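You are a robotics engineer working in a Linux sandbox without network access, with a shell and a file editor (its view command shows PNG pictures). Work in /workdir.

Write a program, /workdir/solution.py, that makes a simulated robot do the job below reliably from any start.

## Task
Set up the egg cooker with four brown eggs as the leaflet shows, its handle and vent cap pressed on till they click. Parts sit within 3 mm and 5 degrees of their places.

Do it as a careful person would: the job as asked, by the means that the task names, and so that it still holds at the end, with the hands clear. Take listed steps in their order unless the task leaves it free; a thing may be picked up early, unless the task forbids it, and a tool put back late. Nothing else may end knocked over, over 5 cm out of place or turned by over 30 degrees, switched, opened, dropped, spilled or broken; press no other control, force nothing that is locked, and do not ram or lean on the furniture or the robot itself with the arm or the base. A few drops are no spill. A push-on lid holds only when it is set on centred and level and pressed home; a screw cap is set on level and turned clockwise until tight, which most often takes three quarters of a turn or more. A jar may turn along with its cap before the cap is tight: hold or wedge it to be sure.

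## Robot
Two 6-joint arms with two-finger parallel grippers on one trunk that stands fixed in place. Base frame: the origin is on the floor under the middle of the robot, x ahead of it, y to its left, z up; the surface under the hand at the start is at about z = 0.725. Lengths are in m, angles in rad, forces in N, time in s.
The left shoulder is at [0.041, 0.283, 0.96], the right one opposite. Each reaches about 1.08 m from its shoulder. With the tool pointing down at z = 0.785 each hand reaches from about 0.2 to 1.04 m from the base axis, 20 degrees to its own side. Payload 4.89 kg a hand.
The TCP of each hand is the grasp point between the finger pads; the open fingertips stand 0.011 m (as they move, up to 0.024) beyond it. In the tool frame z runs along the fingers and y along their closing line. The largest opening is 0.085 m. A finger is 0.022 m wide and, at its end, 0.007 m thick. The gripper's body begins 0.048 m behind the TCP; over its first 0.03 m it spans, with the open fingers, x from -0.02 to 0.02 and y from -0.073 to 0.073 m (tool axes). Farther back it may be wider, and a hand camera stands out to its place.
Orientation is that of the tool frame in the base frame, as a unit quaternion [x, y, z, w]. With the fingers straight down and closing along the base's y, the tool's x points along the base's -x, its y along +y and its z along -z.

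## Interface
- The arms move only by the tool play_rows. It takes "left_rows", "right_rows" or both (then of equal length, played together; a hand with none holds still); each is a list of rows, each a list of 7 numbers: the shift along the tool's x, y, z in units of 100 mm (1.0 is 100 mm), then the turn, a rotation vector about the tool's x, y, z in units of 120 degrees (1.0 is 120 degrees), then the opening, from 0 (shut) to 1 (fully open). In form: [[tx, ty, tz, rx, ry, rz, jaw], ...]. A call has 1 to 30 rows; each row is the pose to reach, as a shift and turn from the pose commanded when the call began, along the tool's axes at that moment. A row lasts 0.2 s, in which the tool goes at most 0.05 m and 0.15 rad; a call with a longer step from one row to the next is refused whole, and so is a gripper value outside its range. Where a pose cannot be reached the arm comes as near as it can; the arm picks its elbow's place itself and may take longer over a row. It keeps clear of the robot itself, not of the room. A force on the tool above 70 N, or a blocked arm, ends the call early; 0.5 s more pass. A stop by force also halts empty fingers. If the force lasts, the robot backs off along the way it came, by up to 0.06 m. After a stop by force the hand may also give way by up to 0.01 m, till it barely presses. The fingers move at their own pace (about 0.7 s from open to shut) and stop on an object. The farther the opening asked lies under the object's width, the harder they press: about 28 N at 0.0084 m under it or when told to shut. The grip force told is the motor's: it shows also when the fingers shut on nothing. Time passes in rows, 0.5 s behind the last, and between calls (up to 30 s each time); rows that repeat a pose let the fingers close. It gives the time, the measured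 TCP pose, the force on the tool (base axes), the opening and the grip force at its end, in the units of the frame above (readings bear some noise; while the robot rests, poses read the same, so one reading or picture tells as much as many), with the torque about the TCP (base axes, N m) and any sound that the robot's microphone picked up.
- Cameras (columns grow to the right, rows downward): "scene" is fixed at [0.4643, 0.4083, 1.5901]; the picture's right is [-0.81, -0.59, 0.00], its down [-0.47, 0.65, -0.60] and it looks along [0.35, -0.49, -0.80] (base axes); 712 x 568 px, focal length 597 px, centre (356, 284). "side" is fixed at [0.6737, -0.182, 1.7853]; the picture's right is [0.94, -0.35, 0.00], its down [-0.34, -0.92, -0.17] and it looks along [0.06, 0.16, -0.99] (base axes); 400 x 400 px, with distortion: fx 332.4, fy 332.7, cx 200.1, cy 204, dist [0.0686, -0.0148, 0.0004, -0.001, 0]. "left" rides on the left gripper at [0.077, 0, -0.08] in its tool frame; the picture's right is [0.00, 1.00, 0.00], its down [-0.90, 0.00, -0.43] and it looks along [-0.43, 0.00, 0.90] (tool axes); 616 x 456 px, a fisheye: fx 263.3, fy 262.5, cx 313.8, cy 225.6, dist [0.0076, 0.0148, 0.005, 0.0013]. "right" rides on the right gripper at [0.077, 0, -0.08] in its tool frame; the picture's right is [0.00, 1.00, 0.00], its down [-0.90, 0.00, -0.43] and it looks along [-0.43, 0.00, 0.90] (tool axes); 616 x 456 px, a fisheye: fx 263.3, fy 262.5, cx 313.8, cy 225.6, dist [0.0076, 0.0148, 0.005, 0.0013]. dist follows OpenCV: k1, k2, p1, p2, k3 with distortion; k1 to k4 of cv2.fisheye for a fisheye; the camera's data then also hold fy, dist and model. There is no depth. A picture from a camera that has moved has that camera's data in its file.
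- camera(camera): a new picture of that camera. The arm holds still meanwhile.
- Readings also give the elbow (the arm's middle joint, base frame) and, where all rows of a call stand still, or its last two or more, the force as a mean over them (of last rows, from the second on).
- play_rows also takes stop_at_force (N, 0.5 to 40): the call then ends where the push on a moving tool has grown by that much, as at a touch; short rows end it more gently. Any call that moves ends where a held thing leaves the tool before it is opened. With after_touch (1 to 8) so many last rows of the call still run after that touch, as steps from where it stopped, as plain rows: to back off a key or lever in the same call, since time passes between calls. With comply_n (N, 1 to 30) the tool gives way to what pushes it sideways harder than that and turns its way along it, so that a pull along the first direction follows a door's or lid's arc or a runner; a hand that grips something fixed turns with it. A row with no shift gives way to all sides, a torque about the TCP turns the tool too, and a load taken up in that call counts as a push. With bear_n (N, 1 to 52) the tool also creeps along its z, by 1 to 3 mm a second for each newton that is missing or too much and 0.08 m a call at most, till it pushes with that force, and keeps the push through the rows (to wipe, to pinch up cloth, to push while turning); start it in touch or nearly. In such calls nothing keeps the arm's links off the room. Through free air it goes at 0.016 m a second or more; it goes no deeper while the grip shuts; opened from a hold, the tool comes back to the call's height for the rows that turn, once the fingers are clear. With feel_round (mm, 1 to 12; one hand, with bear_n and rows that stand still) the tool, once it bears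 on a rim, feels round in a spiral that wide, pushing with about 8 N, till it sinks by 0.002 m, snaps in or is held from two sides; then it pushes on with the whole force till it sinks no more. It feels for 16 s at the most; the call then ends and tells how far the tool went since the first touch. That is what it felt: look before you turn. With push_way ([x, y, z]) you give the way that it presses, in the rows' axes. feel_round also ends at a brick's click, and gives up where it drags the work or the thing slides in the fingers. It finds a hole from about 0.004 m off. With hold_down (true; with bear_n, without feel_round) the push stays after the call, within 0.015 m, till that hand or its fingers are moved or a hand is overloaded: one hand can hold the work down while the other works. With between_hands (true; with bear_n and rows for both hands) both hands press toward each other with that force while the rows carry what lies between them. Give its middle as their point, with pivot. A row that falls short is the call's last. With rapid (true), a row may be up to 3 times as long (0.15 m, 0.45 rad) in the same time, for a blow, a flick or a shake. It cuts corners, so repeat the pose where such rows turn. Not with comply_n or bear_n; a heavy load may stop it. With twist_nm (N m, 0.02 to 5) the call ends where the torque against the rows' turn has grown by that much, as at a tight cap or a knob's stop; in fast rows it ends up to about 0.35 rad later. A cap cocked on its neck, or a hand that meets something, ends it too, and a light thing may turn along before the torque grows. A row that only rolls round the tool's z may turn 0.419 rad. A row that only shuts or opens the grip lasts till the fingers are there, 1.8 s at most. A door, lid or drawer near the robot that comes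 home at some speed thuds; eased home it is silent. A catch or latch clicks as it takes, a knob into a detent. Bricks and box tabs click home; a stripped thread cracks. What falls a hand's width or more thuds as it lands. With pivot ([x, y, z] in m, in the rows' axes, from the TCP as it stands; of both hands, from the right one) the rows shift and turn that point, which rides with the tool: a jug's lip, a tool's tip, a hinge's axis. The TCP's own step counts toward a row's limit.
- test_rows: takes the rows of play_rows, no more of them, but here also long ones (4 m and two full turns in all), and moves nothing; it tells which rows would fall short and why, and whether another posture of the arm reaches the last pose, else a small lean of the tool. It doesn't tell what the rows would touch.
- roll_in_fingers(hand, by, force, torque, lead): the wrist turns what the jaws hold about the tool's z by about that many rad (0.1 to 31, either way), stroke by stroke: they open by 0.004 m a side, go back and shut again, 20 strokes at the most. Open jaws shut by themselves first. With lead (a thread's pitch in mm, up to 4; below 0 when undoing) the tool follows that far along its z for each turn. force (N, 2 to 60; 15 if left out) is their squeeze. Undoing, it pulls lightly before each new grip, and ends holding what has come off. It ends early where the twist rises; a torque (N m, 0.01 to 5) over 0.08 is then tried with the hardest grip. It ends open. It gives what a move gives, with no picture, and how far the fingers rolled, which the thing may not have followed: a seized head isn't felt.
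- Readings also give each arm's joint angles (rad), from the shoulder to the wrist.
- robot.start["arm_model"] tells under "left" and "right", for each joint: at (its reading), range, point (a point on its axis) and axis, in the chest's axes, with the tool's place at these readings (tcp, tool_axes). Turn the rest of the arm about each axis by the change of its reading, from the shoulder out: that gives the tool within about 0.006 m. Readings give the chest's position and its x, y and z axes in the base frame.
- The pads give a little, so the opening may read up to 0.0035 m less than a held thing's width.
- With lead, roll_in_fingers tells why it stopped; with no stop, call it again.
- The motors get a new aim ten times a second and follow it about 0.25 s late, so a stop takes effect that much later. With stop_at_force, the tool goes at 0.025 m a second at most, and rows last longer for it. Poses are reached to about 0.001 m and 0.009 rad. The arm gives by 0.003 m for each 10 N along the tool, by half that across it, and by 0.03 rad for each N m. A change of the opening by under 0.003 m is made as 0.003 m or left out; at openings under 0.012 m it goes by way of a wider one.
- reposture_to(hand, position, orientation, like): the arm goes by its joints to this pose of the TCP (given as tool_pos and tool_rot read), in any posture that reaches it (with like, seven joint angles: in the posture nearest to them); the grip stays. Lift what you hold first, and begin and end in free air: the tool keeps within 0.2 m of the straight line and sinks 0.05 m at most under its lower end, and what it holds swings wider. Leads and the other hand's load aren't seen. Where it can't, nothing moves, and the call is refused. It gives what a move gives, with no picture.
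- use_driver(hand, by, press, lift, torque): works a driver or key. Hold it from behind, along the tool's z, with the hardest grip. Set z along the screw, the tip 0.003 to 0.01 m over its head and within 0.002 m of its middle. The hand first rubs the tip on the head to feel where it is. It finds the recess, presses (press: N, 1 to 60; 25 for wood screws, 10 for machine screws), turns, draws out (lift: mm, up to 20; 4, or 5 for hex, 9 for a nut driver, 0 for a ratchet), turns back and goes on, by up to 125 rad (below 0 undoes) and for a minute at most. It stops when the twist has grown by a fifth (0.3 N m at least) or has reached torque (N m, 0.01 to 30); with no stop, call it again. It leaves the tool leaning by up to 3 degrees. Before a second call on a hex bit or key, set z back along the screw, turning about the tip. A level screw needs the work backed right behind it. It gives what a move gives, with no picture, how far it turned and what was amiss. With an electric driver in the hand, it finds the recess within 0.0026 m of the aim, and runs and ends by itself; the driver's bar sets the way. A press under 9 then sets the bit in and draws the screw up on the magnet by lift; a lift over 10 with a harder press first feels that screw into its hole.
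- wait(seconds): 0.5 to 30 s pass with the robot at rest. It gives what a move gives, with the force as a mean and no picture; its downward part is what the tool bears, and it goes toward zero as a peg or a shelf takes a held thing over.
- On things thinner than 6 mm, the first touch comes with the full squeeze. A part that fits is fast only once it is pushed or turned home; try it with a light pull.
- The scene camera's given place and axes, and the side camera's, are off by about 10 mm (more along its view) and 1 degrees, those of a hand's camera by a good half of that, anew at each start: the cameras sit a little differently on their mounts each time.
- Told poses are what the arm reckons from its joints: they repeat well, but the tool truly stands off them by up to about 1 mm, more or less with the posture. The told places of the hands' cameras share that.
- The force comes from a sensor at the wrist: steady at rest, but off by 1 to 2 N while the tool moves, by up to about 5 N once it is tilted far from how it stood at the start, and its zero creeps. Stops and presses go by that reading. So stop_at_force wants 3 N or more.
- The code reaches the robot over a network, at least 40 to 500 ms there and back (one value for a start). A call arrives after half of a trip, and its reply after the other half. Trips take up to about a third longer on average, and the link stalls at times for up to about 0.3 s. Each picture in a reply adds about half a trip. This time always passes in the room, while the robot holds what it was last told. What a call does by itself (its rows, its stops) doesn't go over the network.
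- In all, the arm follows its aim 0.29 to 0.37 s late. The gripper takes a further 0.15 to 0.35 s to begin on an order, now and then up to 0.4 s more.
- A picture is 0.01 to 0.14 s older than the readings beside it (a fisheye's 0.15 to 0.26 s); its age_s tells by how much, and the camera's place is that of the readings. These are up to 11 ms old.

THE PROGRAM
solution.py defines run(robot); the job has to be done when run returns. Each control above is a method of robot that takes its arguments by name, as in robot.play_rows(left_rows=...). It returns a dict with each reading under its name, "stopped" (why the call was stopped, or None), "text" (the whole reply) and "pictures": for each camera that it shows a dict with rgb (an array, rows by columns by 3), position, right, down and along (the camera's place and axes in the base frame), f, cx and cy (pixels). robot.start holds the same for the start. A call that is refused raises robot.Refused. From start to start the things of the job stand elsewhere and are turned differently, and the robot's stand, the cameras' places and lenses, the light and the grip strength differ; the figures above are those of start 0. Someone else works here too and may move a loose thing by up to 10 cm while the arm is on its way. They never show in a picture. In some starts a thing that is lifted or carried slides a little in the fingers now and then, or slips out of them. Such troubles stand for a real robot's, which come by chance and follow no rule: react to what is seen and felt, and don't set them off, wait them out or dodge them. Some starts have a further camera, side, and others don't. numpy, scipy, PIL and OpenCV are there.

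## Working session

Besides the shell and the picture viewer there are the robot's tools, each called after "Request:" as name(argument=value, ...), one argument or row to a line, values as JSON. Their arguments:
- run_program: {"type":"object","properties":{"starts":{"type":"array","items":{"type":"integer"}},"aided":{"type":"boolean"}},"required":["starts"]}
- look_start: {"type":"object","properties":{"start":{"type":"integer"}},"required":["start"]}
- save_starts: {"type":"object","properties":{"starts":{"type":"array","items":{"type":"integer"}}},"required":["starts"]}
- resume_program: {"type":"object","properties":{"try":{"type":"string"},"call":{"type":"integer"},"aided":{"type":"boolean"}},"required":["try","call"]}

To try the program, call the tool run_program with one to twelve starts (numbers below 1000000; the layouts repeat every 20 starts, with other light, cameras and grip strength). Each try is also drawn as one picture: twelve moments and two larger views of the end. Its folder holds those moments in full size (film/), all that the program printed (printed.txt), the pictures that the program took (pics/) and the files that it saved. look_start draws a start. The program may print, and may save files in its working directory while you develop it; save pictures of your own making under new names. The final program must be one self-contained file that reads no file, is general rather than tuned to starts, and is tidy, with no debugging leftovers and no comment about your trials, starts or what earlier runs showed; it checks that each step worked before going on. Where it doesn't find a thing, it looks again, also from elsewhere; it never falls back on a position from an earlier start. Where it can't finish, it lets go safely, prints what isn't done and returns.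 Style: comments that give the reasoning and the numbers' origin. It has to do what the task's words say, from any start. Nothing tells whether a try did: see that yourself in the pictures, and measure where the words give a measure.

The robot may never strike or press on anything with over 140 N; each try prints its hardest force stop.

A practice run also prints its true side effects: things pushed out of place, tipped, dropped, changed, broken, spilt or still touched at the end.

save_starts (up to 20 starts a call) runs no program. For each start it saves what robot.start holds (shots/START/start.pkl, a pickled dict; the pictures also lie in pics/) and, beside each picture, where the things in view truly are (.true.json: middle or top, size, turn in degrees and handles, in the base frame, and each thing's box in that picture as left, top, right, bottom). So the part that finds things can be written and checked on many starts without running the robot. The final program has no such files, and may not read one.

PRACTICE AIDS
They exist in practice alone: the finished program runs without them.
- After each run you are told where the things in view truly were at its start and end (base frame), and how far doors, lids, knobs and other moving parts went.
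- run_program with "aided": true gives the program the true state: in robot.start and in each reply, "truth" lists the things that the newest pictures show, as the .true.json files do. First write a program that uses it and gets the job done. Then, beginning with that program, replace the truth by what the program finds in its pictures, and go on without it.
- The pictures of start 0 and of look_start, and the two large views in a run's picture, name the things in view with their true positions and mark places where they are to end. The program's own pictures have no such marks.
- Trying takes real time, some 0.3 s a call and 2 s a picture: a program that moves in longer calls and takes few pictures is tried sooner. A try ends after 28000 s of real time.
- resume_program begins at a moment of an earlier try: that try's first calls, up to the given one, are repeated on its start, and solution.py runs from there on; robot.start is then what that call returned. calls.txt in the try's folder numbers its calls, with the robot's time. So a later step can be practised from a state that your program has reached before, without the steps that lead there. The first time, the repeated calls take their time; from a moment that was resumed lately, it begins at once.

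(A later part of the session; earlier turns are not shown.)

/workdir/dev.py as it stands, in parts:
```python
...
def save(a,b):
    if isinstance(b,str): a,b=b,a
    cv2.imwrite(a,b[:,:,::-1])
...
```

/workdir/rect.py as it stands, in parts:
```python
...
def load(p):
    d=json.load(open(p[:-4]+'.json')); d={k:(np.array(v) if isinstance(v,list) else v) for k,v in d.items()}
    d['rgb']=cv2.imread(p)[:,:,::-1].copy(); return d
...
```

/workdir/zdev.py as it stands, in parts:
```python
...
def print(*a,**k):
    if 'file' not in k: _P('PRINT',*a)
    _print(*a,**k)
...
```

View /workdir/v/slip106.png

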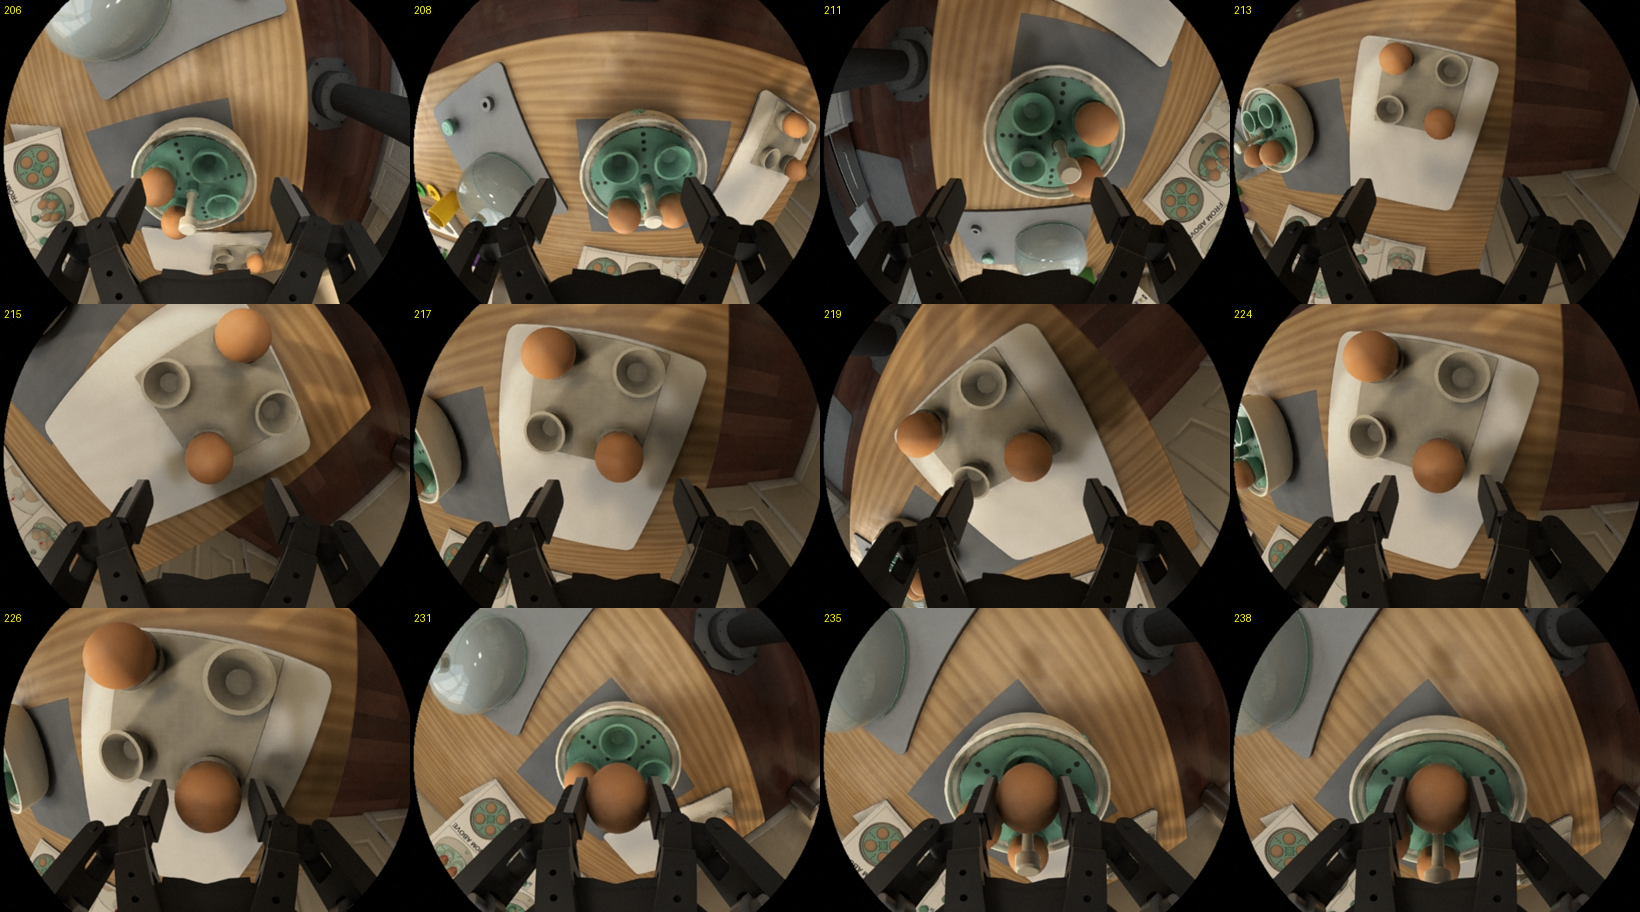

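View /workdir/v/ends028.png

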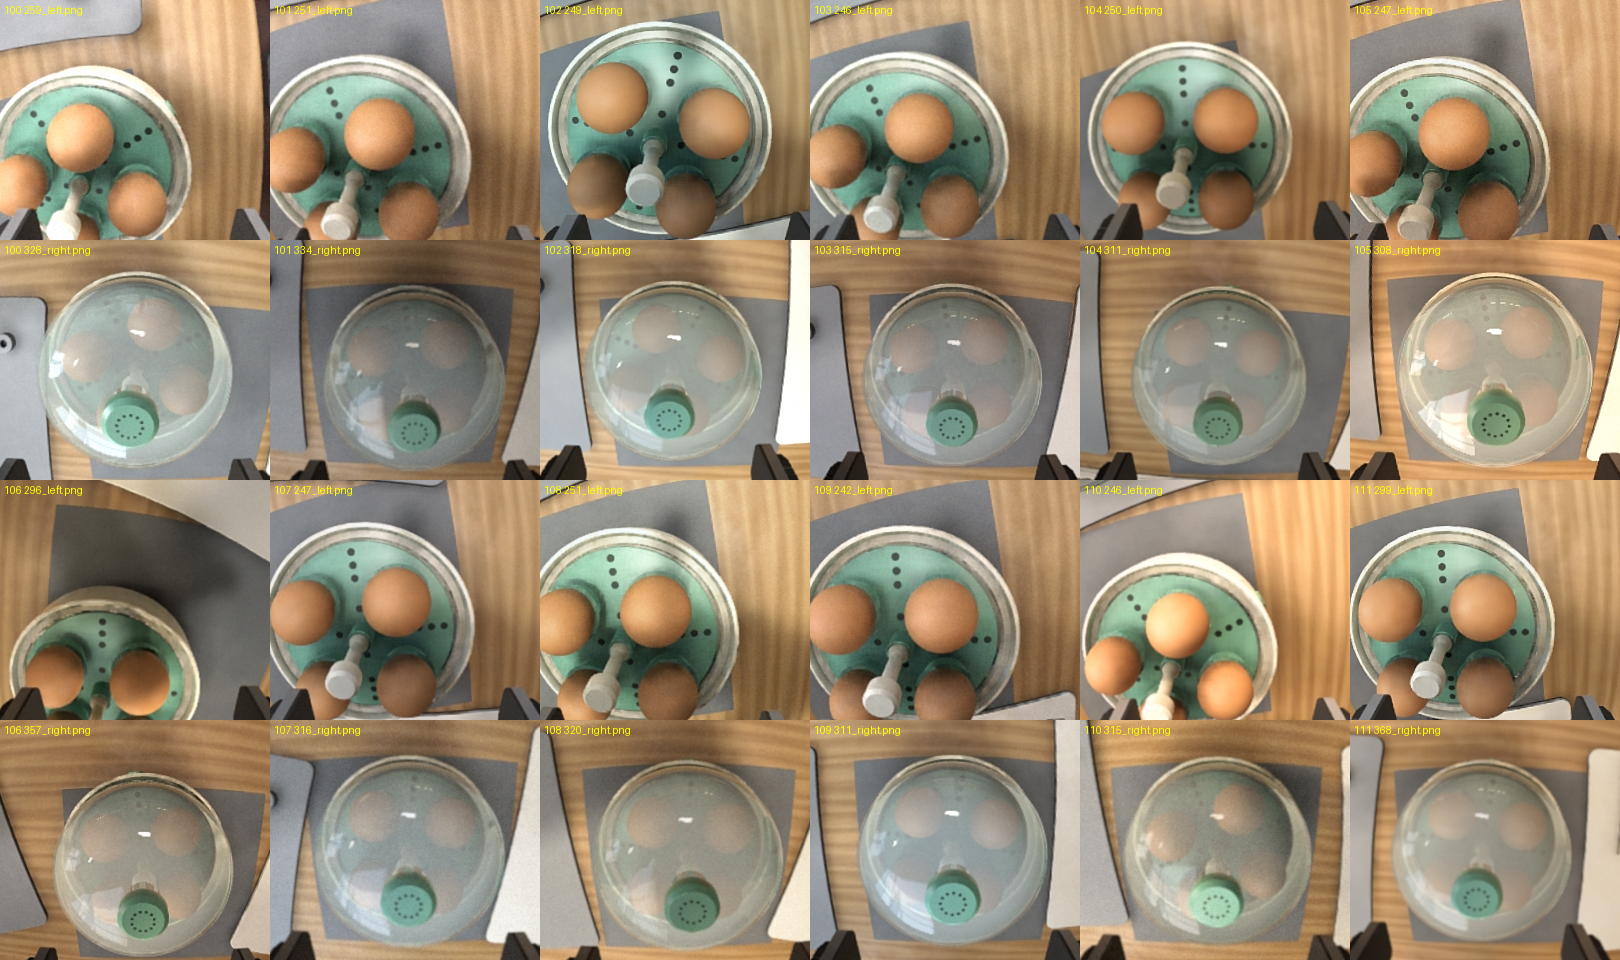

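```bash
cd /workdir && python3 - <<'E'
from PIL import Image, ImageDraw
import glob,os
d='runs/028_start106/pics/'
ns=['174','179','182','184','186','190','192','195','197','204']
W=Image.new('RGB',(5*308,2*228))
for i,n in enumerate(ns):
    im=Image.open(d+n+'_left.png').resize((308,228)); ImageDraw.Draw(im).text((4,4),n,fill='yellow'); W.paste(im,((i%5)*308,(i//5)*228))
W.save('v/slip106.png')
fs=sorted(glob.glob('runs/028_start111/pics/*_left.png'))[1:]
print(len(fs))
W=Image.new('RGB',(10*164,((len(fs)+9)//10)*121))
for i,f in enumerate(fs):
    im=Image.open(f).resize((164,121)); ImageDraw.Draw(im).text((2,2),os.path.basename(f)[:3],fill='yellow'); W.paste(im,((i%10)*164,(i//10)*121))
W.save('v/all111.png')
E
sed -n 545,625p src/d_job.py
```

```text
62
        hand.rise(height + hand.tool.p[2] - hand.carried.p[2], step=0.012)

    def check_hold(self, hand):
        """Takes a picture, and updates from it the pose of the held part, which may have slid. Gives the picture.

        A change within the error of the fit is ignored: the place where the part was gripped is known better.
        """
        view, part, others = hand.look(), hand.load.part, self.clutter()
        guess = view.tool @ hand.load.held
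        if part is RACK_PART:
            pose = see(part, [view], guess, LEANING)
        else:
            starts = (guess.shifted(view.tool.R @ [x, 0, z] * 5 * MM) for x, z in SLIDES)
            pose = next(filter(None, (see(part, [view], at, IN_FINGERS, view.tool.R, others) for at in starts)), None)
            if pose and np.arccos(min(pose.axis @ guess.axis, 1)) < part.lean_error:
                slid = guess.shifted(pose.at(part.middle) - guess.at(part.middle))
                pose = see(part, [view], slid, IN_FINGERS * [1, 1, 1, 0.01, 0.01, 1], view.tool.R, others) or slid
                if np.linalg.norm(pose.p - guess.p) < part.shift_error:
                    pose = None
        if pose:
            hand.load.held = view.tool.inverse() @ pose
        return view

    def set_down(self, hand, target, refresh):
        """Carries the held part to its place and lowers it till it touches there.

        target() gives the place of its foot and the tool's yaw; refresh(view) updates what that rests on and is
        False if the picture doesn't show it.
        """
        part, carry = hand.load.part, hand.carried.p[2]
        blind = hand.load.lean > 20 * DEG  # a leaning hand may not see the place; it has been looked at just before

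        def over(height):
            place, yaw = target()
            R = pointing_down(yaw)
            R = swing(R @ hand.load.held.axis, UP) @ R
            return np.r_[place[:2], height] - R @ hand.load.held.p, R

        def goes_in(offset):
            """A light touch, so that nothing is dragged along. True if the part gets down to its seat."""
            point, R = over(seat + part.entry - 3 * MM)
            hand.rise(point[2])
            hand.move(point + offset, R)
            touched = hand.move(over(seat - 5 * MM)[0] + offset, step=0.002, guard=3.5)
            self.check_hold(hand)
            return (touched or hand.clicked) and hand.carried.p[2] < seat + part.caught

        for offsets in PROBES:
            for _ in range(4):
                aimed = over(carry)
                hand.move(*aimed, step=0.03)
                if not refresh(self.check_hold(hand)) and not blind:
                    self.search_while_holding(hand)
                elif apart(over(carry)[0], aimed[0]) < 0.01:
                    break
            else:
                raise Setback(f"the {part.name}'s place isn't to be seen")
            before, seat = target()[0], target()[0][2]
            if apart(over(carry)[0], hand.aim.p) > 2 * MM:
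                hand.move(*over(carry))
            if not hand.move(*over(seat + part.entry), step=0.01, guard=4):
                refresh(self.check_hold(hand))  # from this close the load may hide its place: then the last look counts
                if apart(target()[0], before) < 3 * MM and any(map(goes_in, offsets)):
                    return
            if hand.clicked:  # it is fast, so it must not be lifted
                return
            self.lift(hand, carry)
        raise Setback(f"the {part.name} doesn't go into its place")

    def search_while_holding(self, hand):
        """Looks for a base that was moved, from places where the load doesn't hide it."""
        side, shape = np.sign(hand.shoulder[1]), hand.load.part.shape
        for shift in ([0, 0, 0], [0.02, 0.14 * side, 0], [-0.1, 0.05 * side, 0]):
            if any(shift):
                hand.move(hand.within_reach(np.r_[(self.base.p + shift)[:2], hand.aim.p[2]]), step=0.03)
            view, old = hand.look(), self.base
            if self.see_base(view, others=[(shape, hand.carried)] * (shape is not LID), search=True):
                self.rack = self.rack and self.rack.shifted(self.base.p - old.p)
                return

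    @staticmethod
```

View /workdir/v/slip106.png

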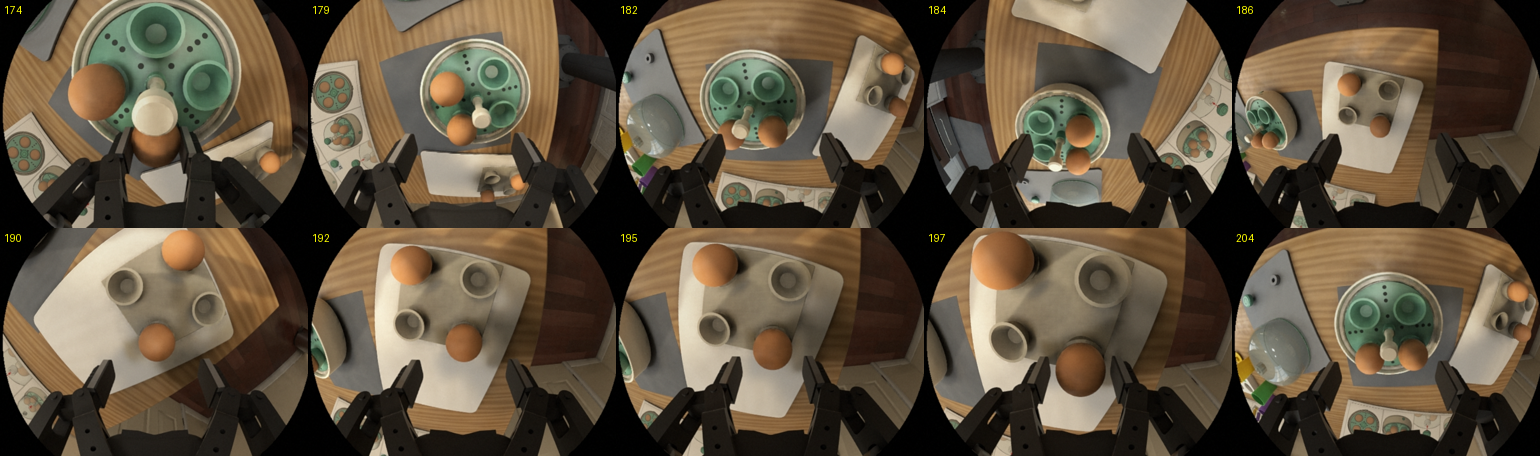

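View /workdir/v/all111.png

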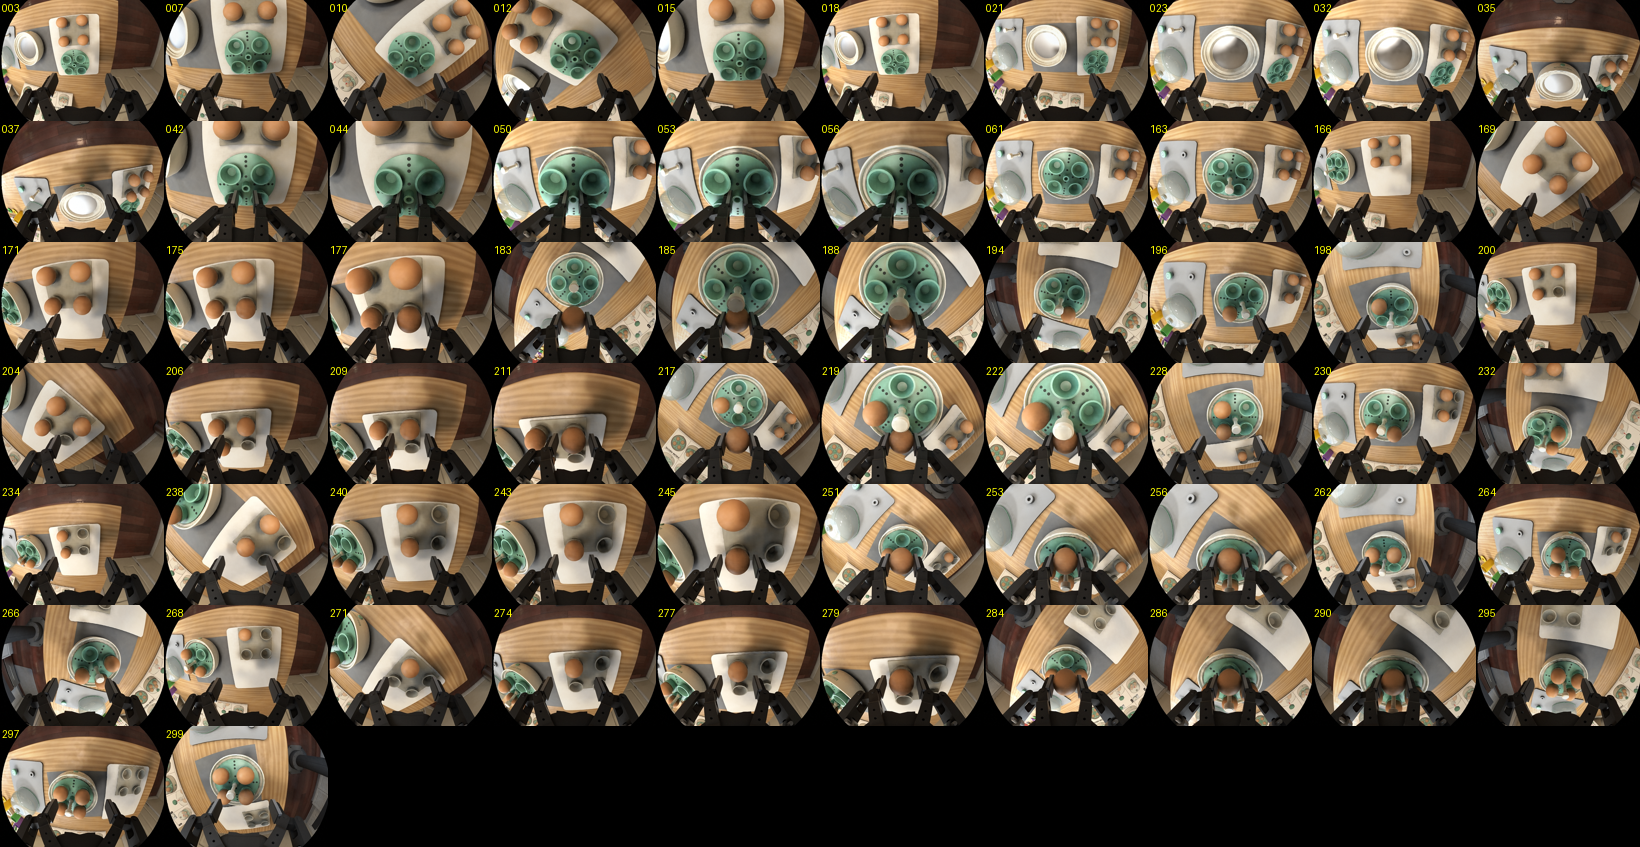

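```bash
cd /workdir && python3 - <<'E'
from PIL import Image, ImageDraw
import glob,os,json
fs=[f for f in sorted(glob.glob('runs/028_start111/pics/*_right.png'))[1:] if int(os.path.basename(f)[:3])<165]
print(len(fs))
W=Image.new('RGB',(6*270,((len(fs)+5)//6)*200))
for i,f in enumerate(fs):
    j=json.load(open(f[:-4]+'.json'))
    print(os.path.basename(f), [round(x,4) for x in j['position']])
    im=Image.open(f).resize((270,200)); ImageDraw.Draw(im).text((2,2),os.path.basename(f)[:3],fill='yellow'); W.paste(im,((i%6)*270,(i//6)*200))
W.save('v/r111.png')
E
grep -n "PROBES" -A3 src/d_job.py | head -20; sed -n 20,60p src/d_job.py
```

```text
26
065_right.png [0.6978, -0.0561, 0.9754]
068_right.png [0.7229, -0.126, 0.9699]
070_right.png [0.7217, -0.0059, 0.9555]
073_right.png [0.693, -0.066, 0.9399]
076_right.png [0.7225, -0.2209, 1.0349]
080_right.png [0.6422, -0.1778, 0.939]
082_right.png [0.6191, -0.2332, 0.9394]
085_right.png [0.6422, -0.2881, 0.9392]
089_right.png [0.6194, -0.233, 0.9262]
091_right.png [0.6193, -0.2332, 0.8898]
098_right.png [0.6979, -0.0558, 0.9995]
100_right.png [0.698, -0.0561, 0.9588]
103_right.png [0.7006, -0.0563, 0.9454]
107_right.png [0.7009, -0.0554, 0.9931]
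109_right.png [0.7014, -0.0571, 0.9548]
112_right.png [0.7037, -0.0562, 0.9454]
117_right.png [0.7019, -0.0576, 0.9421]
122_right.png [0.6912, -0.0567, 0.9344]
126_right.png [0.6913, -0.0562, 0.9323]
131_right.png [0.6823, -0.0604, 0.9231]
135_right.png [0.6804, -0.0568, 0.9187]
139_right.png [0.6777, -0.0585, 0.9126]
143_right.png [0.6756, -0.0563, 0.954]
146_right.png [0.6678, -0.0574, 0.9095]
149_right.png [0.6678, -0.0579, 0.9066]
154_right.png [0.6621, -0.0571, 0.8969]
29:PROBES = [[np.zeros(3)], [np.zeros(3)] + [1.4 * MM * heading(k * 60 * DEG) for k in (0, 3, 1, 4, 2, 5)],
30-          [2.7 * MM * heading(k * 30 * DEG) for k in (0, 6, 3, 9, 1, 7, 4, 10, 2, 8, 5, 11)], [np.zeros(3)]]
31-
32-
--
592:        for offsets in PROBES:
593-            for _ in range(4):
594-                aimed = over(carry)
595-                hand.move(*aimed, step=0.03)
IN_CUP = np.array([0.5 * MM, 0.5 * MM, 0.8 * MM, 8 * DEG, 8 * DEG, 1e-4])
IN_FINGERS = np.array([3 * MM, 0.6 * MM, 3 * MM, 1 * DEG, 5 * DEG, 1e-4])  # in tool axes: the pads fix y and the roll
ANY_YAW = np.array([0, 0, 0, 0, 0, 10 * DEG])
AROUND = np.array([0, 60, -60, 120, -120]) * DEG  # directions to choose from, the handiest first
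APPROACH = 0.036  # this far short of a grasp the fingertips are still clear of the part
LEANING_ROOM = 0.04  # a leaning hand's camera hangs up to this much lower than its load
SLIDES = ((0, 0), (0, -1), (0, 1), (1, 0), (-1, 0), (0, -2), (0, 2))  # where to try a lost fit again, in 5 mm (x, z)

# Where a part is tried in turn if it meets the rim: the fits have 1 to 1.5 mm of play, so the tries lie 1.4 mm apart.
PROBES = [[np.zeros(3)], [np.zeros(3)] + [1.4 * MM * heading(k * 60 * DEG) for k in (0, 3, 1, 4, 2, 5)],
          [2.7 * MM * heading(k * 30 * DEG) for k in (0, 6, 3, 9, 1, 7, 4, 10, 2, 8, 5, 11)], [np.zeros(3)]]


@dataclass
class Grasp:
    tool: Pose
    middle: float  # the height over the part's foot that comes between the pads
    width: float
    opening: float


@dataclass(eq=False)
class Part:
    """How a part is recognised and handled."""
    shape: Shape
    rests: float  # z of its foot where it is laid out
    grip: float  # the TCP's height over the foot, with the fingertips 2 to 3 mm clear of what is below
    middle: float  # the height over its foot at which the pads hold it
    width: float
    opening: float
    entry: float  # at this height over its seat it is still clear of the rim that takes it
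    caught: float  # a touch higher than this over its seat is on that rim
    score: float  # least value of scan; clutter mostly stays below it
    support: float = 0.0  # least support of an outline fit, likewise
    shift_error: float = 0.0  # a fit of the part in the fingers can be off by this much
    lean_error: float = 2 * DEG
    squeeze: float = 0.085  # the fingers are told to shut this much under its width
    falls: tuple = ()  # the tilts, in degrees, at which it comes to rest when it has fallen over
    propped: tuple = ()  # tilts at which it may lean in a holder or on the base's rim

    @property
```

View /workdir/v/r111.png

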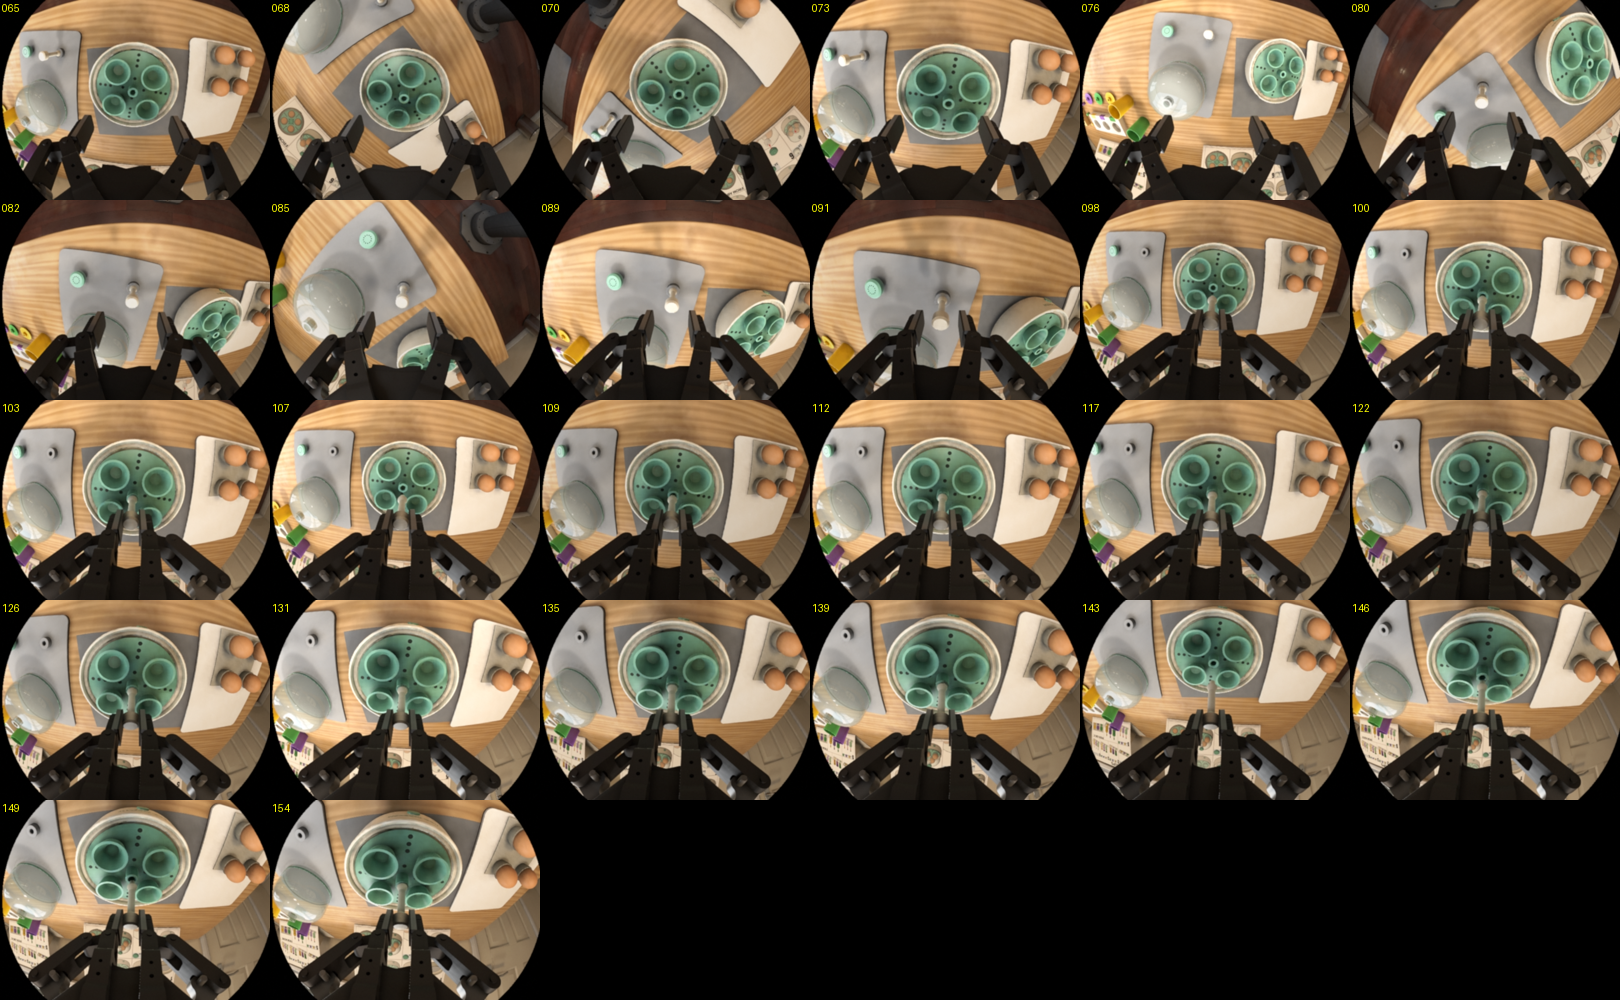

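```bash
cd /workdir && cp solution.py solution_final_028.py && cat zdev.py && cat rep.sh rr.sh && cat slides.py && sed -n 60,135p src/d_job.py && sed -n 428,545p src/d_job.py
```

```text
# ======== development shim: logs only; the truth is never used for control
import pickle as _pk, traceback as _tb, time as _tm
_T=open('trace.txt','w'); _LOG=[]; _S={'truth':None,'t':0}
_N={'egg':'brown egg','base':'egg cooker base','handle':'rack handle','cap':'steam vent cap','lid':'dome lid','rack':'egg rack'}
def _P(*a): print(f"{_S['t']:6.1f}",*a,file=_T); _T.flush()
def _f(v,n=1): return '['+' '.join(f'{x:.{n}f}' for x in np.ravel(v))+']'
def _ps(p): return 'None' if p is None else f'{_f(p.p*1e3)} lean{_f(p.axis[:2]/DEG)} yaw {p.yaw/DEG:.1f}' if p.tilt<0.3 else f'{_f(p.p*1e3)} tilt {p.tilt/DEG:.1f} to {bearing(p.axis)/DEG:.1f}'
def _tr(name,p):
    if not _S['truth'] or p is None: return ''
    T=[t for t in _S['truth'] if t['name']==_N[name]]
    if not T: return ''
    t=min(T,key=lambda t:np.linalg.norm(np.array(t['centre'])-p.p)); h={'egg':57.2,'base':64,'handle':68,'cap':24,'lid':106,'rack':24}[name]*MM/2
    return f"| err{_f((p.at(h)-t['centre'])*1e3)} ttilt {t['tilt']} tyaw {t['yaw']+90:.0f}"
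_print=print
def print(*a,**k):
    if 'file' not in k: _P('PRINT',*a)
    _print(*a,**k)
class _Rob:
    def __init__(s,r): s.r=r; s.start=r.start; s.Refused=r.Refused; s.n=0
    def __getattr__(s,n):
        def f(**k):
            rep=getattr(s.r,n)(**k); s.n+=1
            if rep.get('truth'): _S['truth']=rep['truth']
            _S['t']=rep.get('time',_S['t']); _S['n']=s.n; _S['text']=rep['text']
            return rep
        return f
def _wrap(o,n,after,before=None):
    f=o[n] if isinstance(o,dict) else o.__dict__[n]; st=isinstance(f,staticmethod); f=f.__func__ if st else f
    def g(*a,**k):
        if before: before(*a,**k)
        try: r=f(*a,**k)
        except Setback:
            if n=='play': after('SLIP',*a,**k)
            raise
        after(r,*a,**k); return r
    if isinstance(o,dict): o[n]=g
    else: setattr(o,n,staticmethod(g) if st else g)
def _look(v,h):
    v.n=len(_LOG); _LOG.append(dict(tag=_S.get('tag',''),side=h.side,pic=v.picture,p=v.tool.p,R=v.tool.R,mount=(h.mount.p,h.mount.R),truth=_S['truth'],gap=h.gap)); _P(f'  look #{v.n} call {_S["n"]}',h.side,_f(v.tool.p*1e3),f'yaw {h.yaw/DEG:.0f}')
_wrap(Hand,'look',_look)
def _pl(h,rows,**o): _S['aim']=h.aim@Pose(np.array(rows[-1][:3])*0.1)
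def _play(r,h,rows,**o):
    x=[l[:110] for l in _S['text'].split('\n') if l.startswith('heard') or 'feel' in l or 'felt' in l or 'out of reach' in l]
    _P('    play',h.side[0],len(rows),_f(h.tool.p*1e3),'e',_f((h.tool.p-_S['aim'].p)*1e3),'F',_f(h.force),f'gap {h.gap*1e3:.1f}',o or '',r if r=='SLIP' else 'STOP' if r else '',x or '')
_wrap(Hand,'play',_play,_pl)
G=globals()
_wrap(G,'fit_outline',lambda r,v,s,g,*a,**k:_S.get('quiet') or _P('    fit',s.name,[w.n for w in v],f'sup {r.support:.2f} seen {r.seen:.2f}',_ps(r.pose),_tr(s.name,r.pose)))
def _q(*a,**k): _S['quiet']=True
def _sf(r,part,v,p,o): _S['quiet']=False; _P('  FALLEN',part.name,[w.n for w in v],r and (f'sup {r.support:.2f} close {r.closeness:.2f} '+_ps(r.pose)+_tr(part.name,r.pose)))
_wrap(G,'see_fallen',_sf,_q)
def _fc(r,j,v,part): _S['quiet']=False; _P('  FCAND',v.n,*[_f(p.at(part.middle)[:2]*1e3,0) for p in r[:5]])
_wrap(Job,'fallen_candidates',_fc,_q)
_wrap(G,'clear_spots',lambda r,v,m:_P('  SPOT',v.n,_f(r[:3,:2]*1e3,0)))
_wrap(Hand,'can_reach',lambda r,h,*g:r or _P('    noreach',_f(g[-1].p*1e3,0),f'yaw {tool_yaw(g[-1].R)/DEG:.0f} lean {180-g[-1].tilt/DEG:.0f}'))
_wrap(Job,'close_in',lambda r,j,h,part,pose,R:_P('  GRIPPED',part.name,f'lean {h.load.lean/DEG:.0f}'),lambda j,h,part,pose,R:_P('  CLOSE_IN',part.name,f'yaw {tool_yaw(R)/DEG:.0f} lean {180-Pose(UP,R).tilt/DEG:.0f}',f'clear {j.clearance(part.grasp(pose,R).tool,part.grasp(pose,R).opening)*1e3:.0f}'))
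_wrap(G,'fit_dots',lambda r,v,m,s:_P('    dots',v.n,m and len(m[1]),_ps(r),_tr('rack' if m and m[1][0,2]<0.01 else 'cap',r)))
_wrap(G,'scan',lambda r,v,s,*a:_S.get('quiet') or _P('    scan',s.name,v.n,*[f'{_f(p.p[:2]*1e3,0)}{c:.2f}' for p,c in r[:5]]))
_wrap(G,'calibrate',lambda r,v,m,k:_P('  calib',r and (_f((r[0].p-m.p)*1e3),_ps(r[1]),_tr('rack',r[1]))))
_wrap(G,'button_azimuth',lambda r,v,b:_P('  button',r and f'{wrap(r-np.pi)/DEG:.1f}',_tr('base',b)))
_wrap(Job,'check_hold',lambda r,j,h:_P('  HOLD',h.load.part.name,_ps(h.load.held),_tr(h.load.part.name,h.carried)))
_wrap(Job,'see_egg',lambda r,j,h,k:_P('  EGG',k,r and f'tilt {r.tilt/DEG:.1f}',_tr('egg',r)))
_wrap(Job,'lid_is_down',lambda r,j,h:_P('  LID',r))
_wrap(Job,'rack_errors',lambda r,j,h:_P('  RACKERR',_f(np.array(r)/[MM,MM,DEG,DEG])))
def _st(n):
    def b(j,*a): _S['tag']=n; _P('STEP',n,a,'call',_S.get('n'))
    return b
for _n in ('put_rack','put_handle','put_egg','true_up_rack','put_lid','put_cap'): _wrap(Job,_n,lambda *a:None,_st(_n))
_run=run
def run(robot):
    try: _run(_Rob(robot))
    except Exception: _P('CRASH',_tb.format_exc()); _print(_tb.format_exc()[-600:])
    finally:
        _P('END cpu',round(_tm.process_time()),'calls',_S.get('n'))
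        for e in _LOG: e['pic']=dict(e['pic'],rgb=cv2.imencode('.png',e['pic']['rgb'])[1] if _KEEP else None)
        _pk.dump(_LOG,open('log.pkl','wb'))
_KEEP=False
#!/bin/bash
# rep.sh run-glob pattern
for r in runs/$1*; do echo "== ${r#runs/}"; grep -E "$2" $r/trace.txt | sed -E 's/ +/ /g; s/lean\[-?0.0 -?0.0\] //' | cut -c1-${3:-130}; done
#!/bin/bash
# rr.sh run from-regex to-regex [max]
sed -n "/$2/,/$3/p" runs/$1/trace.txt | grep -E 'FALLEN .*sup|CLOSE_IN|GRIPPED|STOP|PRINT|SPOT|FCAND|SLIP|noreach|EGG|bear_n' | grep -v 'fallen over' | sed -E 's/ +/ /g; s/\{.*\}//; s/ tyaw.*//; s/ close [0-9.]+ \[[^]]*\]//' | cut -c1-120 | head -${4:-60}
import re,glob,sys,ast,numpy as np
for f in sorted(glob.glob(sys.argv[1]+'/trace.txt')):
    prev=None
    for l in open(f):
        m=re.match(r'\s+(gripped|carry|touch|pressed|placed)(?: \[[^]]*\])? (\D+) (\[.*?\]) yaw (\S+) tilt (\S+) inhand (\[.*?\]) (\S+) (\S+)',l)
        if not m: continue
        cur=(m[1],m[2],np.array(ast.literal_eval(m[6])),int(m[5]),l.strip())
        if m[1]=='placed':
            if cur[3]>1: print(f[5:16],'TILT',l.strip())
            continue
        if m[1]!='gripped' and prev and (np.abs(cur[2]-prev[2]).max()>1.5 or abs(cur[3]-prev[3])>1): print(f[5:16],prev[4],'\n    ->',cur[4])
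        prev=cur
    @property
    def name(self):
        return self.shape.name

    def resting(self, point, tilt, towards=0.0):
        """Its pose on a board with its middle over point, when its top leans by tilt towards an azimuth."""
        R = turn(tilt * heading(towards + np.pi / 2))
        pose = Pose([*point[:2], 0] - self.middle * R[:, 2], R)
        return pose.shifted(((BOARD if tilt else self.rests) + self.shape.extent(pose, -UP).max()) * UP)

    def fallen(self, point, tilt, ways):
        """Its poses when it has fallen over there to one of its tilts, in so many directions."""
        return [self.resting(point, tilt * DEG, 2 * np.pi * k / ways) for k in range(1 if tilt == 180 else ways)]

    def grasp(self, pose, R):
        """How it is taken with the tool turned by R."""
        if pose.tilt < TOPPLED:
            return Grasp(Pose(pose.at(self.grip - 0.012) - 0.012 * R[:, 2], R), self.middle, self.width, self.opening)
        shape, middle, width, closing = self.shape, self.middle, self.width, R[:, 1]
        between = np.abs(shape.levels - middle) < 0.011
        if abs(pose.axis @ closing) > 0.4:  # by its ends
            middle, between = shape.height / 2, slice(None)
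            width = shape.extent(pose, closing).max() + shape.extent(pose, -closing).max()
        # The pads' last 22 mm square goes round the middle, but its lower corner stays 2 mm over the underside.
        underside = -shape.extent(pose, -UP)[between].max()
        pads = pose.at(middle)
        pads[2] = max(pads[2], underside + 0.011 * (abs(R[2, 0]) + abs(R[2, 2])) + 0.002)
        return Grasp(Pose(pads - (finger_reach(width) - 0.011) * R[:, 2], R), middle, width, width + 0.014)


RACK_PART = Part(RACK, BOARD, grip=0.031, middle=0.012, width=0.018, opening=0.026, entry=0.018, caught=0.003,
                 score=0.35, propped=(12, 25))
HANDLE_PART = Part(HANDLE, BOARD + 0.002, grip=0.074, middle=0.06, width=0.019, opening=0.04, entry=0.015,
                   caught=0.006, score=0.36, support=0.55, shift_error=0.0015, falls=(87,))
# An egg is squeezed by 4 mm only: about half the gripper's force.
EGG_PART = Part(EGG, BOARD + 0.0053, grip=0.044, middle=0.035, width=0.0415, opening=0.056, entry=0.014, caught=0.003,
                score=0.4, support=0.62, shift_error=0.0016, lean_error=7 * DEG, squeeze=0.0045, falls=(84,),
                propped=(20, 50, 130, 160))
LID_PART = Part(LID, BOARD, grip=0.116, middle=0.094, width=0.0248, opening=0.05, entry=0.013, caught=0.0045,
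                score=0.3, support=0.58, shift_error=0.0018, propped=(11, 23))
CAP_PART = Part(CAP, BOARD, grip=0.0335, middle=0.015, width=0.032, opening=0.05, entry=0.014, caught=0.004,
                score=0.4, support=0.4, falls=(44, 90, 180))


def see(part, views, guess, spread, axes=np.eye(3), others=()):
    """A part's pose near guess, or None if the pictures don't show it there."""
    if part is RACK_PART:
        return fit_dots(views[-1], match_dots(views[-1], guess, 0.015, 5), spread + ANY_YAW)
    fit = fit_outline(views, part.shape, guess, spread, part.middle, others, axes)
    if part is LID_PART:  # the wall's two faces are easily mistaken for each other, so nearby places are tried too
        nudges = 0.7 * np.r_[(axes * spread[:3]).T, -(axes * spread[:3]).T]
        fit = max([fit] + [fit_outline(views, LID, fit.pose.shifted(nudge), spread, part.middle, others, axes, (1.5, 1))
                           for nudge in nudges], key=lambda trial: trial.support)
    if fit.support < part.support or fit.seen < 0.35:
        return None
    # The cap's outline looks much the same upside down, and from the side it doesn't tell the distance. Its vents do.
    if part is CAP_PART and guess.tilt < TOPPLED:
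        return fit_dots(views[-1], match_vents(views[-1], fit.pose), spread + ANY_YAW)
    return fit.pose


def see_standing(part, views, guess):
    """The fit of a part that stands, perhaps leaning a little, within 15 mm of guess; or None."""
    for rough, _ in scan(views[-1], part.shape, guess, (0.015, 0.015), 2):
        pose = see(part, views[-1:], rough, ANY_HEIGHT)
        pose = pose and see(part, views, pose, LEANING)
        if pose and pose.tilt < part.lean_error:
            pose = see(part, views, Pose(pose.at(part.middle) - part.middle * UP), ANY_HEIGHT)
        if pose:
            return replace(fit_outline(views, part.shape, pose, STANDING, windows=(1,)), pose=pose)
    return None


def cap_misfit(view, pose):
    """How much a picture speaks against the cap lying that way round, in pixels of its silhouette.

    # ------------------------------------------------------------ picking up and setting down

    def take(self, hand, part, lift):
        """Finds a loose part and lifts it to z = lift, held so that the hand can stand it upright."""
        for _ in range(4):
            pose = self.find(hand, part)
            if pose.tilt < TOPPLED:
                return self.pick(hand, part, pose, 0, lift)
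            print(f'The {part.name} has fallen over.')
            self.find_cooker(hand)
            spots = self.survey(hand)
            self.pick_fallen(hand, part, pose, lift + LEANING_ROOM)
            if -TOPPLED < hand.load.lean < 66 * DEG:  # leaning farther, the wrist would meet the table
                return hand.move(hand.within_reach(hand.aim.p), pointing_down(hand.yaw / 2))
            self.lay_down(hand, spots)
        raise Setback(f"the {part.name} can't be stood upright")

    def survey(self, hand):
        """Looks over the hand's side of the table. Notes where the lid stands, and gives free spots."""
        middle = hand.shoulder * [1, 0.7, 0] + [0.65, 0, TABLE + 0.27]
        view = self.look_from(hand, middle + [0.08, 0, 0], 0, hand.FULL_OPENING)
        for lid in filter(self.is_loose, self.candidates(view, LID, BOARD, LID_PART.score, 1)):
            self.seen['lid'] = lid
        return clear_spots(view, middle)

    def pick(self, hand, part, pose, yaw, lift):
        """Takes a standing part, last seen at pose, and lifts its foot to z = lift."""
        axis = pose.axis if pose.tilt > 1.2 * DEG else UP
        for lean in np.arange(0, 25, 8) * DEG:  # leaning the fingers outward gains reach
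            R = swing(UP, axis) @ pointing_down(yaw, lean)
            if hand.can_reach(Pose([*pose.p[:2], lift + part.grip], R)):
                break
        else:
            raise Unfinished(f'the {part.name} is out of reach')
        self.close_in(hand, part, pose, R)
        hand.move(hand.aim.p + 0.02 * axis, step=0.005)  # straight out of its holder first
        self.lift(hand, lift + part.shape.radius * np.sin(pose.tilt))  # its lower edge has to clear things too

    def pick_fallen(self, hand, part, pose, lift):
        """Takes a fallen part across its axis, with the hand leaning towards its top as far as there is room.

        Close to the cooker the fingers have to close along its wall, however the part lies, and the wrist leans away.
        """
        ways = [bearing(pose.axis)] if pose.tilt < 160 * DEG else AROUND
        turns = [pointing_down(way, -lean * DEG) for lean in (45, 30, 15, 0) for way in ways]
        turns += [pointing_down(ways[0] + skew * DEG, lean * DEG)
                  for skew in (0, 180, 90, -90, 45, -45, 135, -135) for lean in (0, 12, 25) if skew or lean]
        grasps = [part.grasp(pose, R) for R in turns]

        def room(grasp):
            """The hand's clearance; a grasp counts as cramped too if the base would hide the part from the camera."""
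            eye = (grasp.tool @ hand.mount).p - APPROACH * grasp.tool.axis
            hidden = self.is_loose(pose) and BASE.hides(self.base, eye, pose.at(part.middle)[None], 0)[0]
            return min(self.clearance(grasp.tool, grasp.opening), 2 * MM) - 0.01 * hidden

        best = max(map(room, grasps))
        grasps = sorted((grasp for grasp in grasps if room(grasp) > best - 6 * MM), key=room, reverse=True)
        self.misses += 1  # a grasp that has failed goes to the back of the row
        for grasp in np.roll(grasps, 1 - self.misses):
            if hand.can_reach(Pose([*grasp.tool.p[:2], lift + 0.03], grasp.tool.R), grasp.tool):
                self.close_in(hand, part, pose, grasp.tool.R)
                self.misses = 0
                return self.lift(hand, lift)
        raise Unfinished(f'the {part.name} is out of reach')

    def lay_down(self, hand, spots):
        """Lays a fallen part on a free spot, as near upright as it will lie, and turned so that it is easy to take."""
        part, held = hand.load.part, hand.load.held
        for tilt, spot, yaw in product([*np.radians(part.falls), hand.load.home.tilt], spots, AROUND):
            axis = pointing_down(yaw) @ held.axis
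            pose = part.resting(spot, tilt, bearing(axis))
            R = swing(axis, pose.axis) @ pointing_down(yaw)
            tools = Pose(pose.p - R @ held.p, R), part.grasp(pose, pointing_down(bearing(axis), -45 * DEG)).tool
            if (all(abs(tool_yaw(tool.R)) < 150 * DEG and self.clearance(tool, part.opening) > MM for tool in tools)
                    and all(hand.can_reach(Pose([*tool.p[:2], hand.aim.p[2]], tool.R), tool) for tool in tools)):
                break
        else:
            raise Setback(f'there is no room to turn the {part.name}')
        place = tools[0].p
        hand.move([*place[:2], hand.aim.p[2]], R, step=0.03)
        too_soon = hand.move(place + 0.012 * UP, step=0.01, guard=4)
        if too_soon or not hand.move(place - 0.014 * UP, step=0.002, guard=3.5):  # the table is 8 mm under the boards
            raise Setback(f"the {part.name} didn't come down on the table")
        self.seen[part.name] = hand.carried
        self.release(hand, 0.04)

    def close_in(self, hand, part, pose, R):
        """Brings the open fingers round a part and grips it."""
        standing, grasp = pose.tilt < TOPPLED, part.grasp(pose, R)
        self.go(hand, grasp.tool.at(-APPROACH), R, grasp.opening)
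        # The part may be moved at any time, so it is checked from just before it and again with the fingers round it.
        for first in (True, False):
            again = see(part, [hand.look()], pose, STANDING + (not standing) * ANY_YAW / 5, others=self.clutter(pose))
            if again is None or apart(again.p, pose.p) > 5 * MM:
                raise Setback(f'the {part.name} is no longer where it was seen')
            pose = self.seen[part.name] = again
            point = part.grasp(pose, R).tool.p
            if (first or apart(point, hand.tool.p) > 1.5 * MM) and hand.move(point, step=0.005, guard=4):
                # Beside a fallen part a fingertip may well meet the ground or a board's edge just short of the goal.
                if standing or np.linalg.norm(point - hand.tool.p) > 8 * MM:
                    raise Setback(f'a finger touched something beside the {part.name}')
                hand.move(hand.aim.p + 2 * MM * UP)
                break
        self.grip(hand, part, pose)

    @staticmethod
    def grip(hand, part, pose):
        grasp = part.grasp(pose, hand.aim.R)
        hand.set_fingers(max(grasp.width - part.squeeze, 0))
        if abs(hand.gap - grasp.width) > 2.8 * MM:
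            raise Setback(f'the fingers shut at {hand.gap / MM:.0f} mm, which is not the width of the {part.name}')
        held = hand.tool.inverse() @ pose
        held = held.shifted([0, -held.at(grasp.middle)[1], 0])  # the fingers centre what they shut on
        hand.load, hand.clicked = Load(part, held, hand.gap, hand.tool @ held), False

    @staticmethod
    def lift(hand, height):
        hand.rise(height + hand.tool.p[2] - hand.carried.p[2], step=0.012)
```

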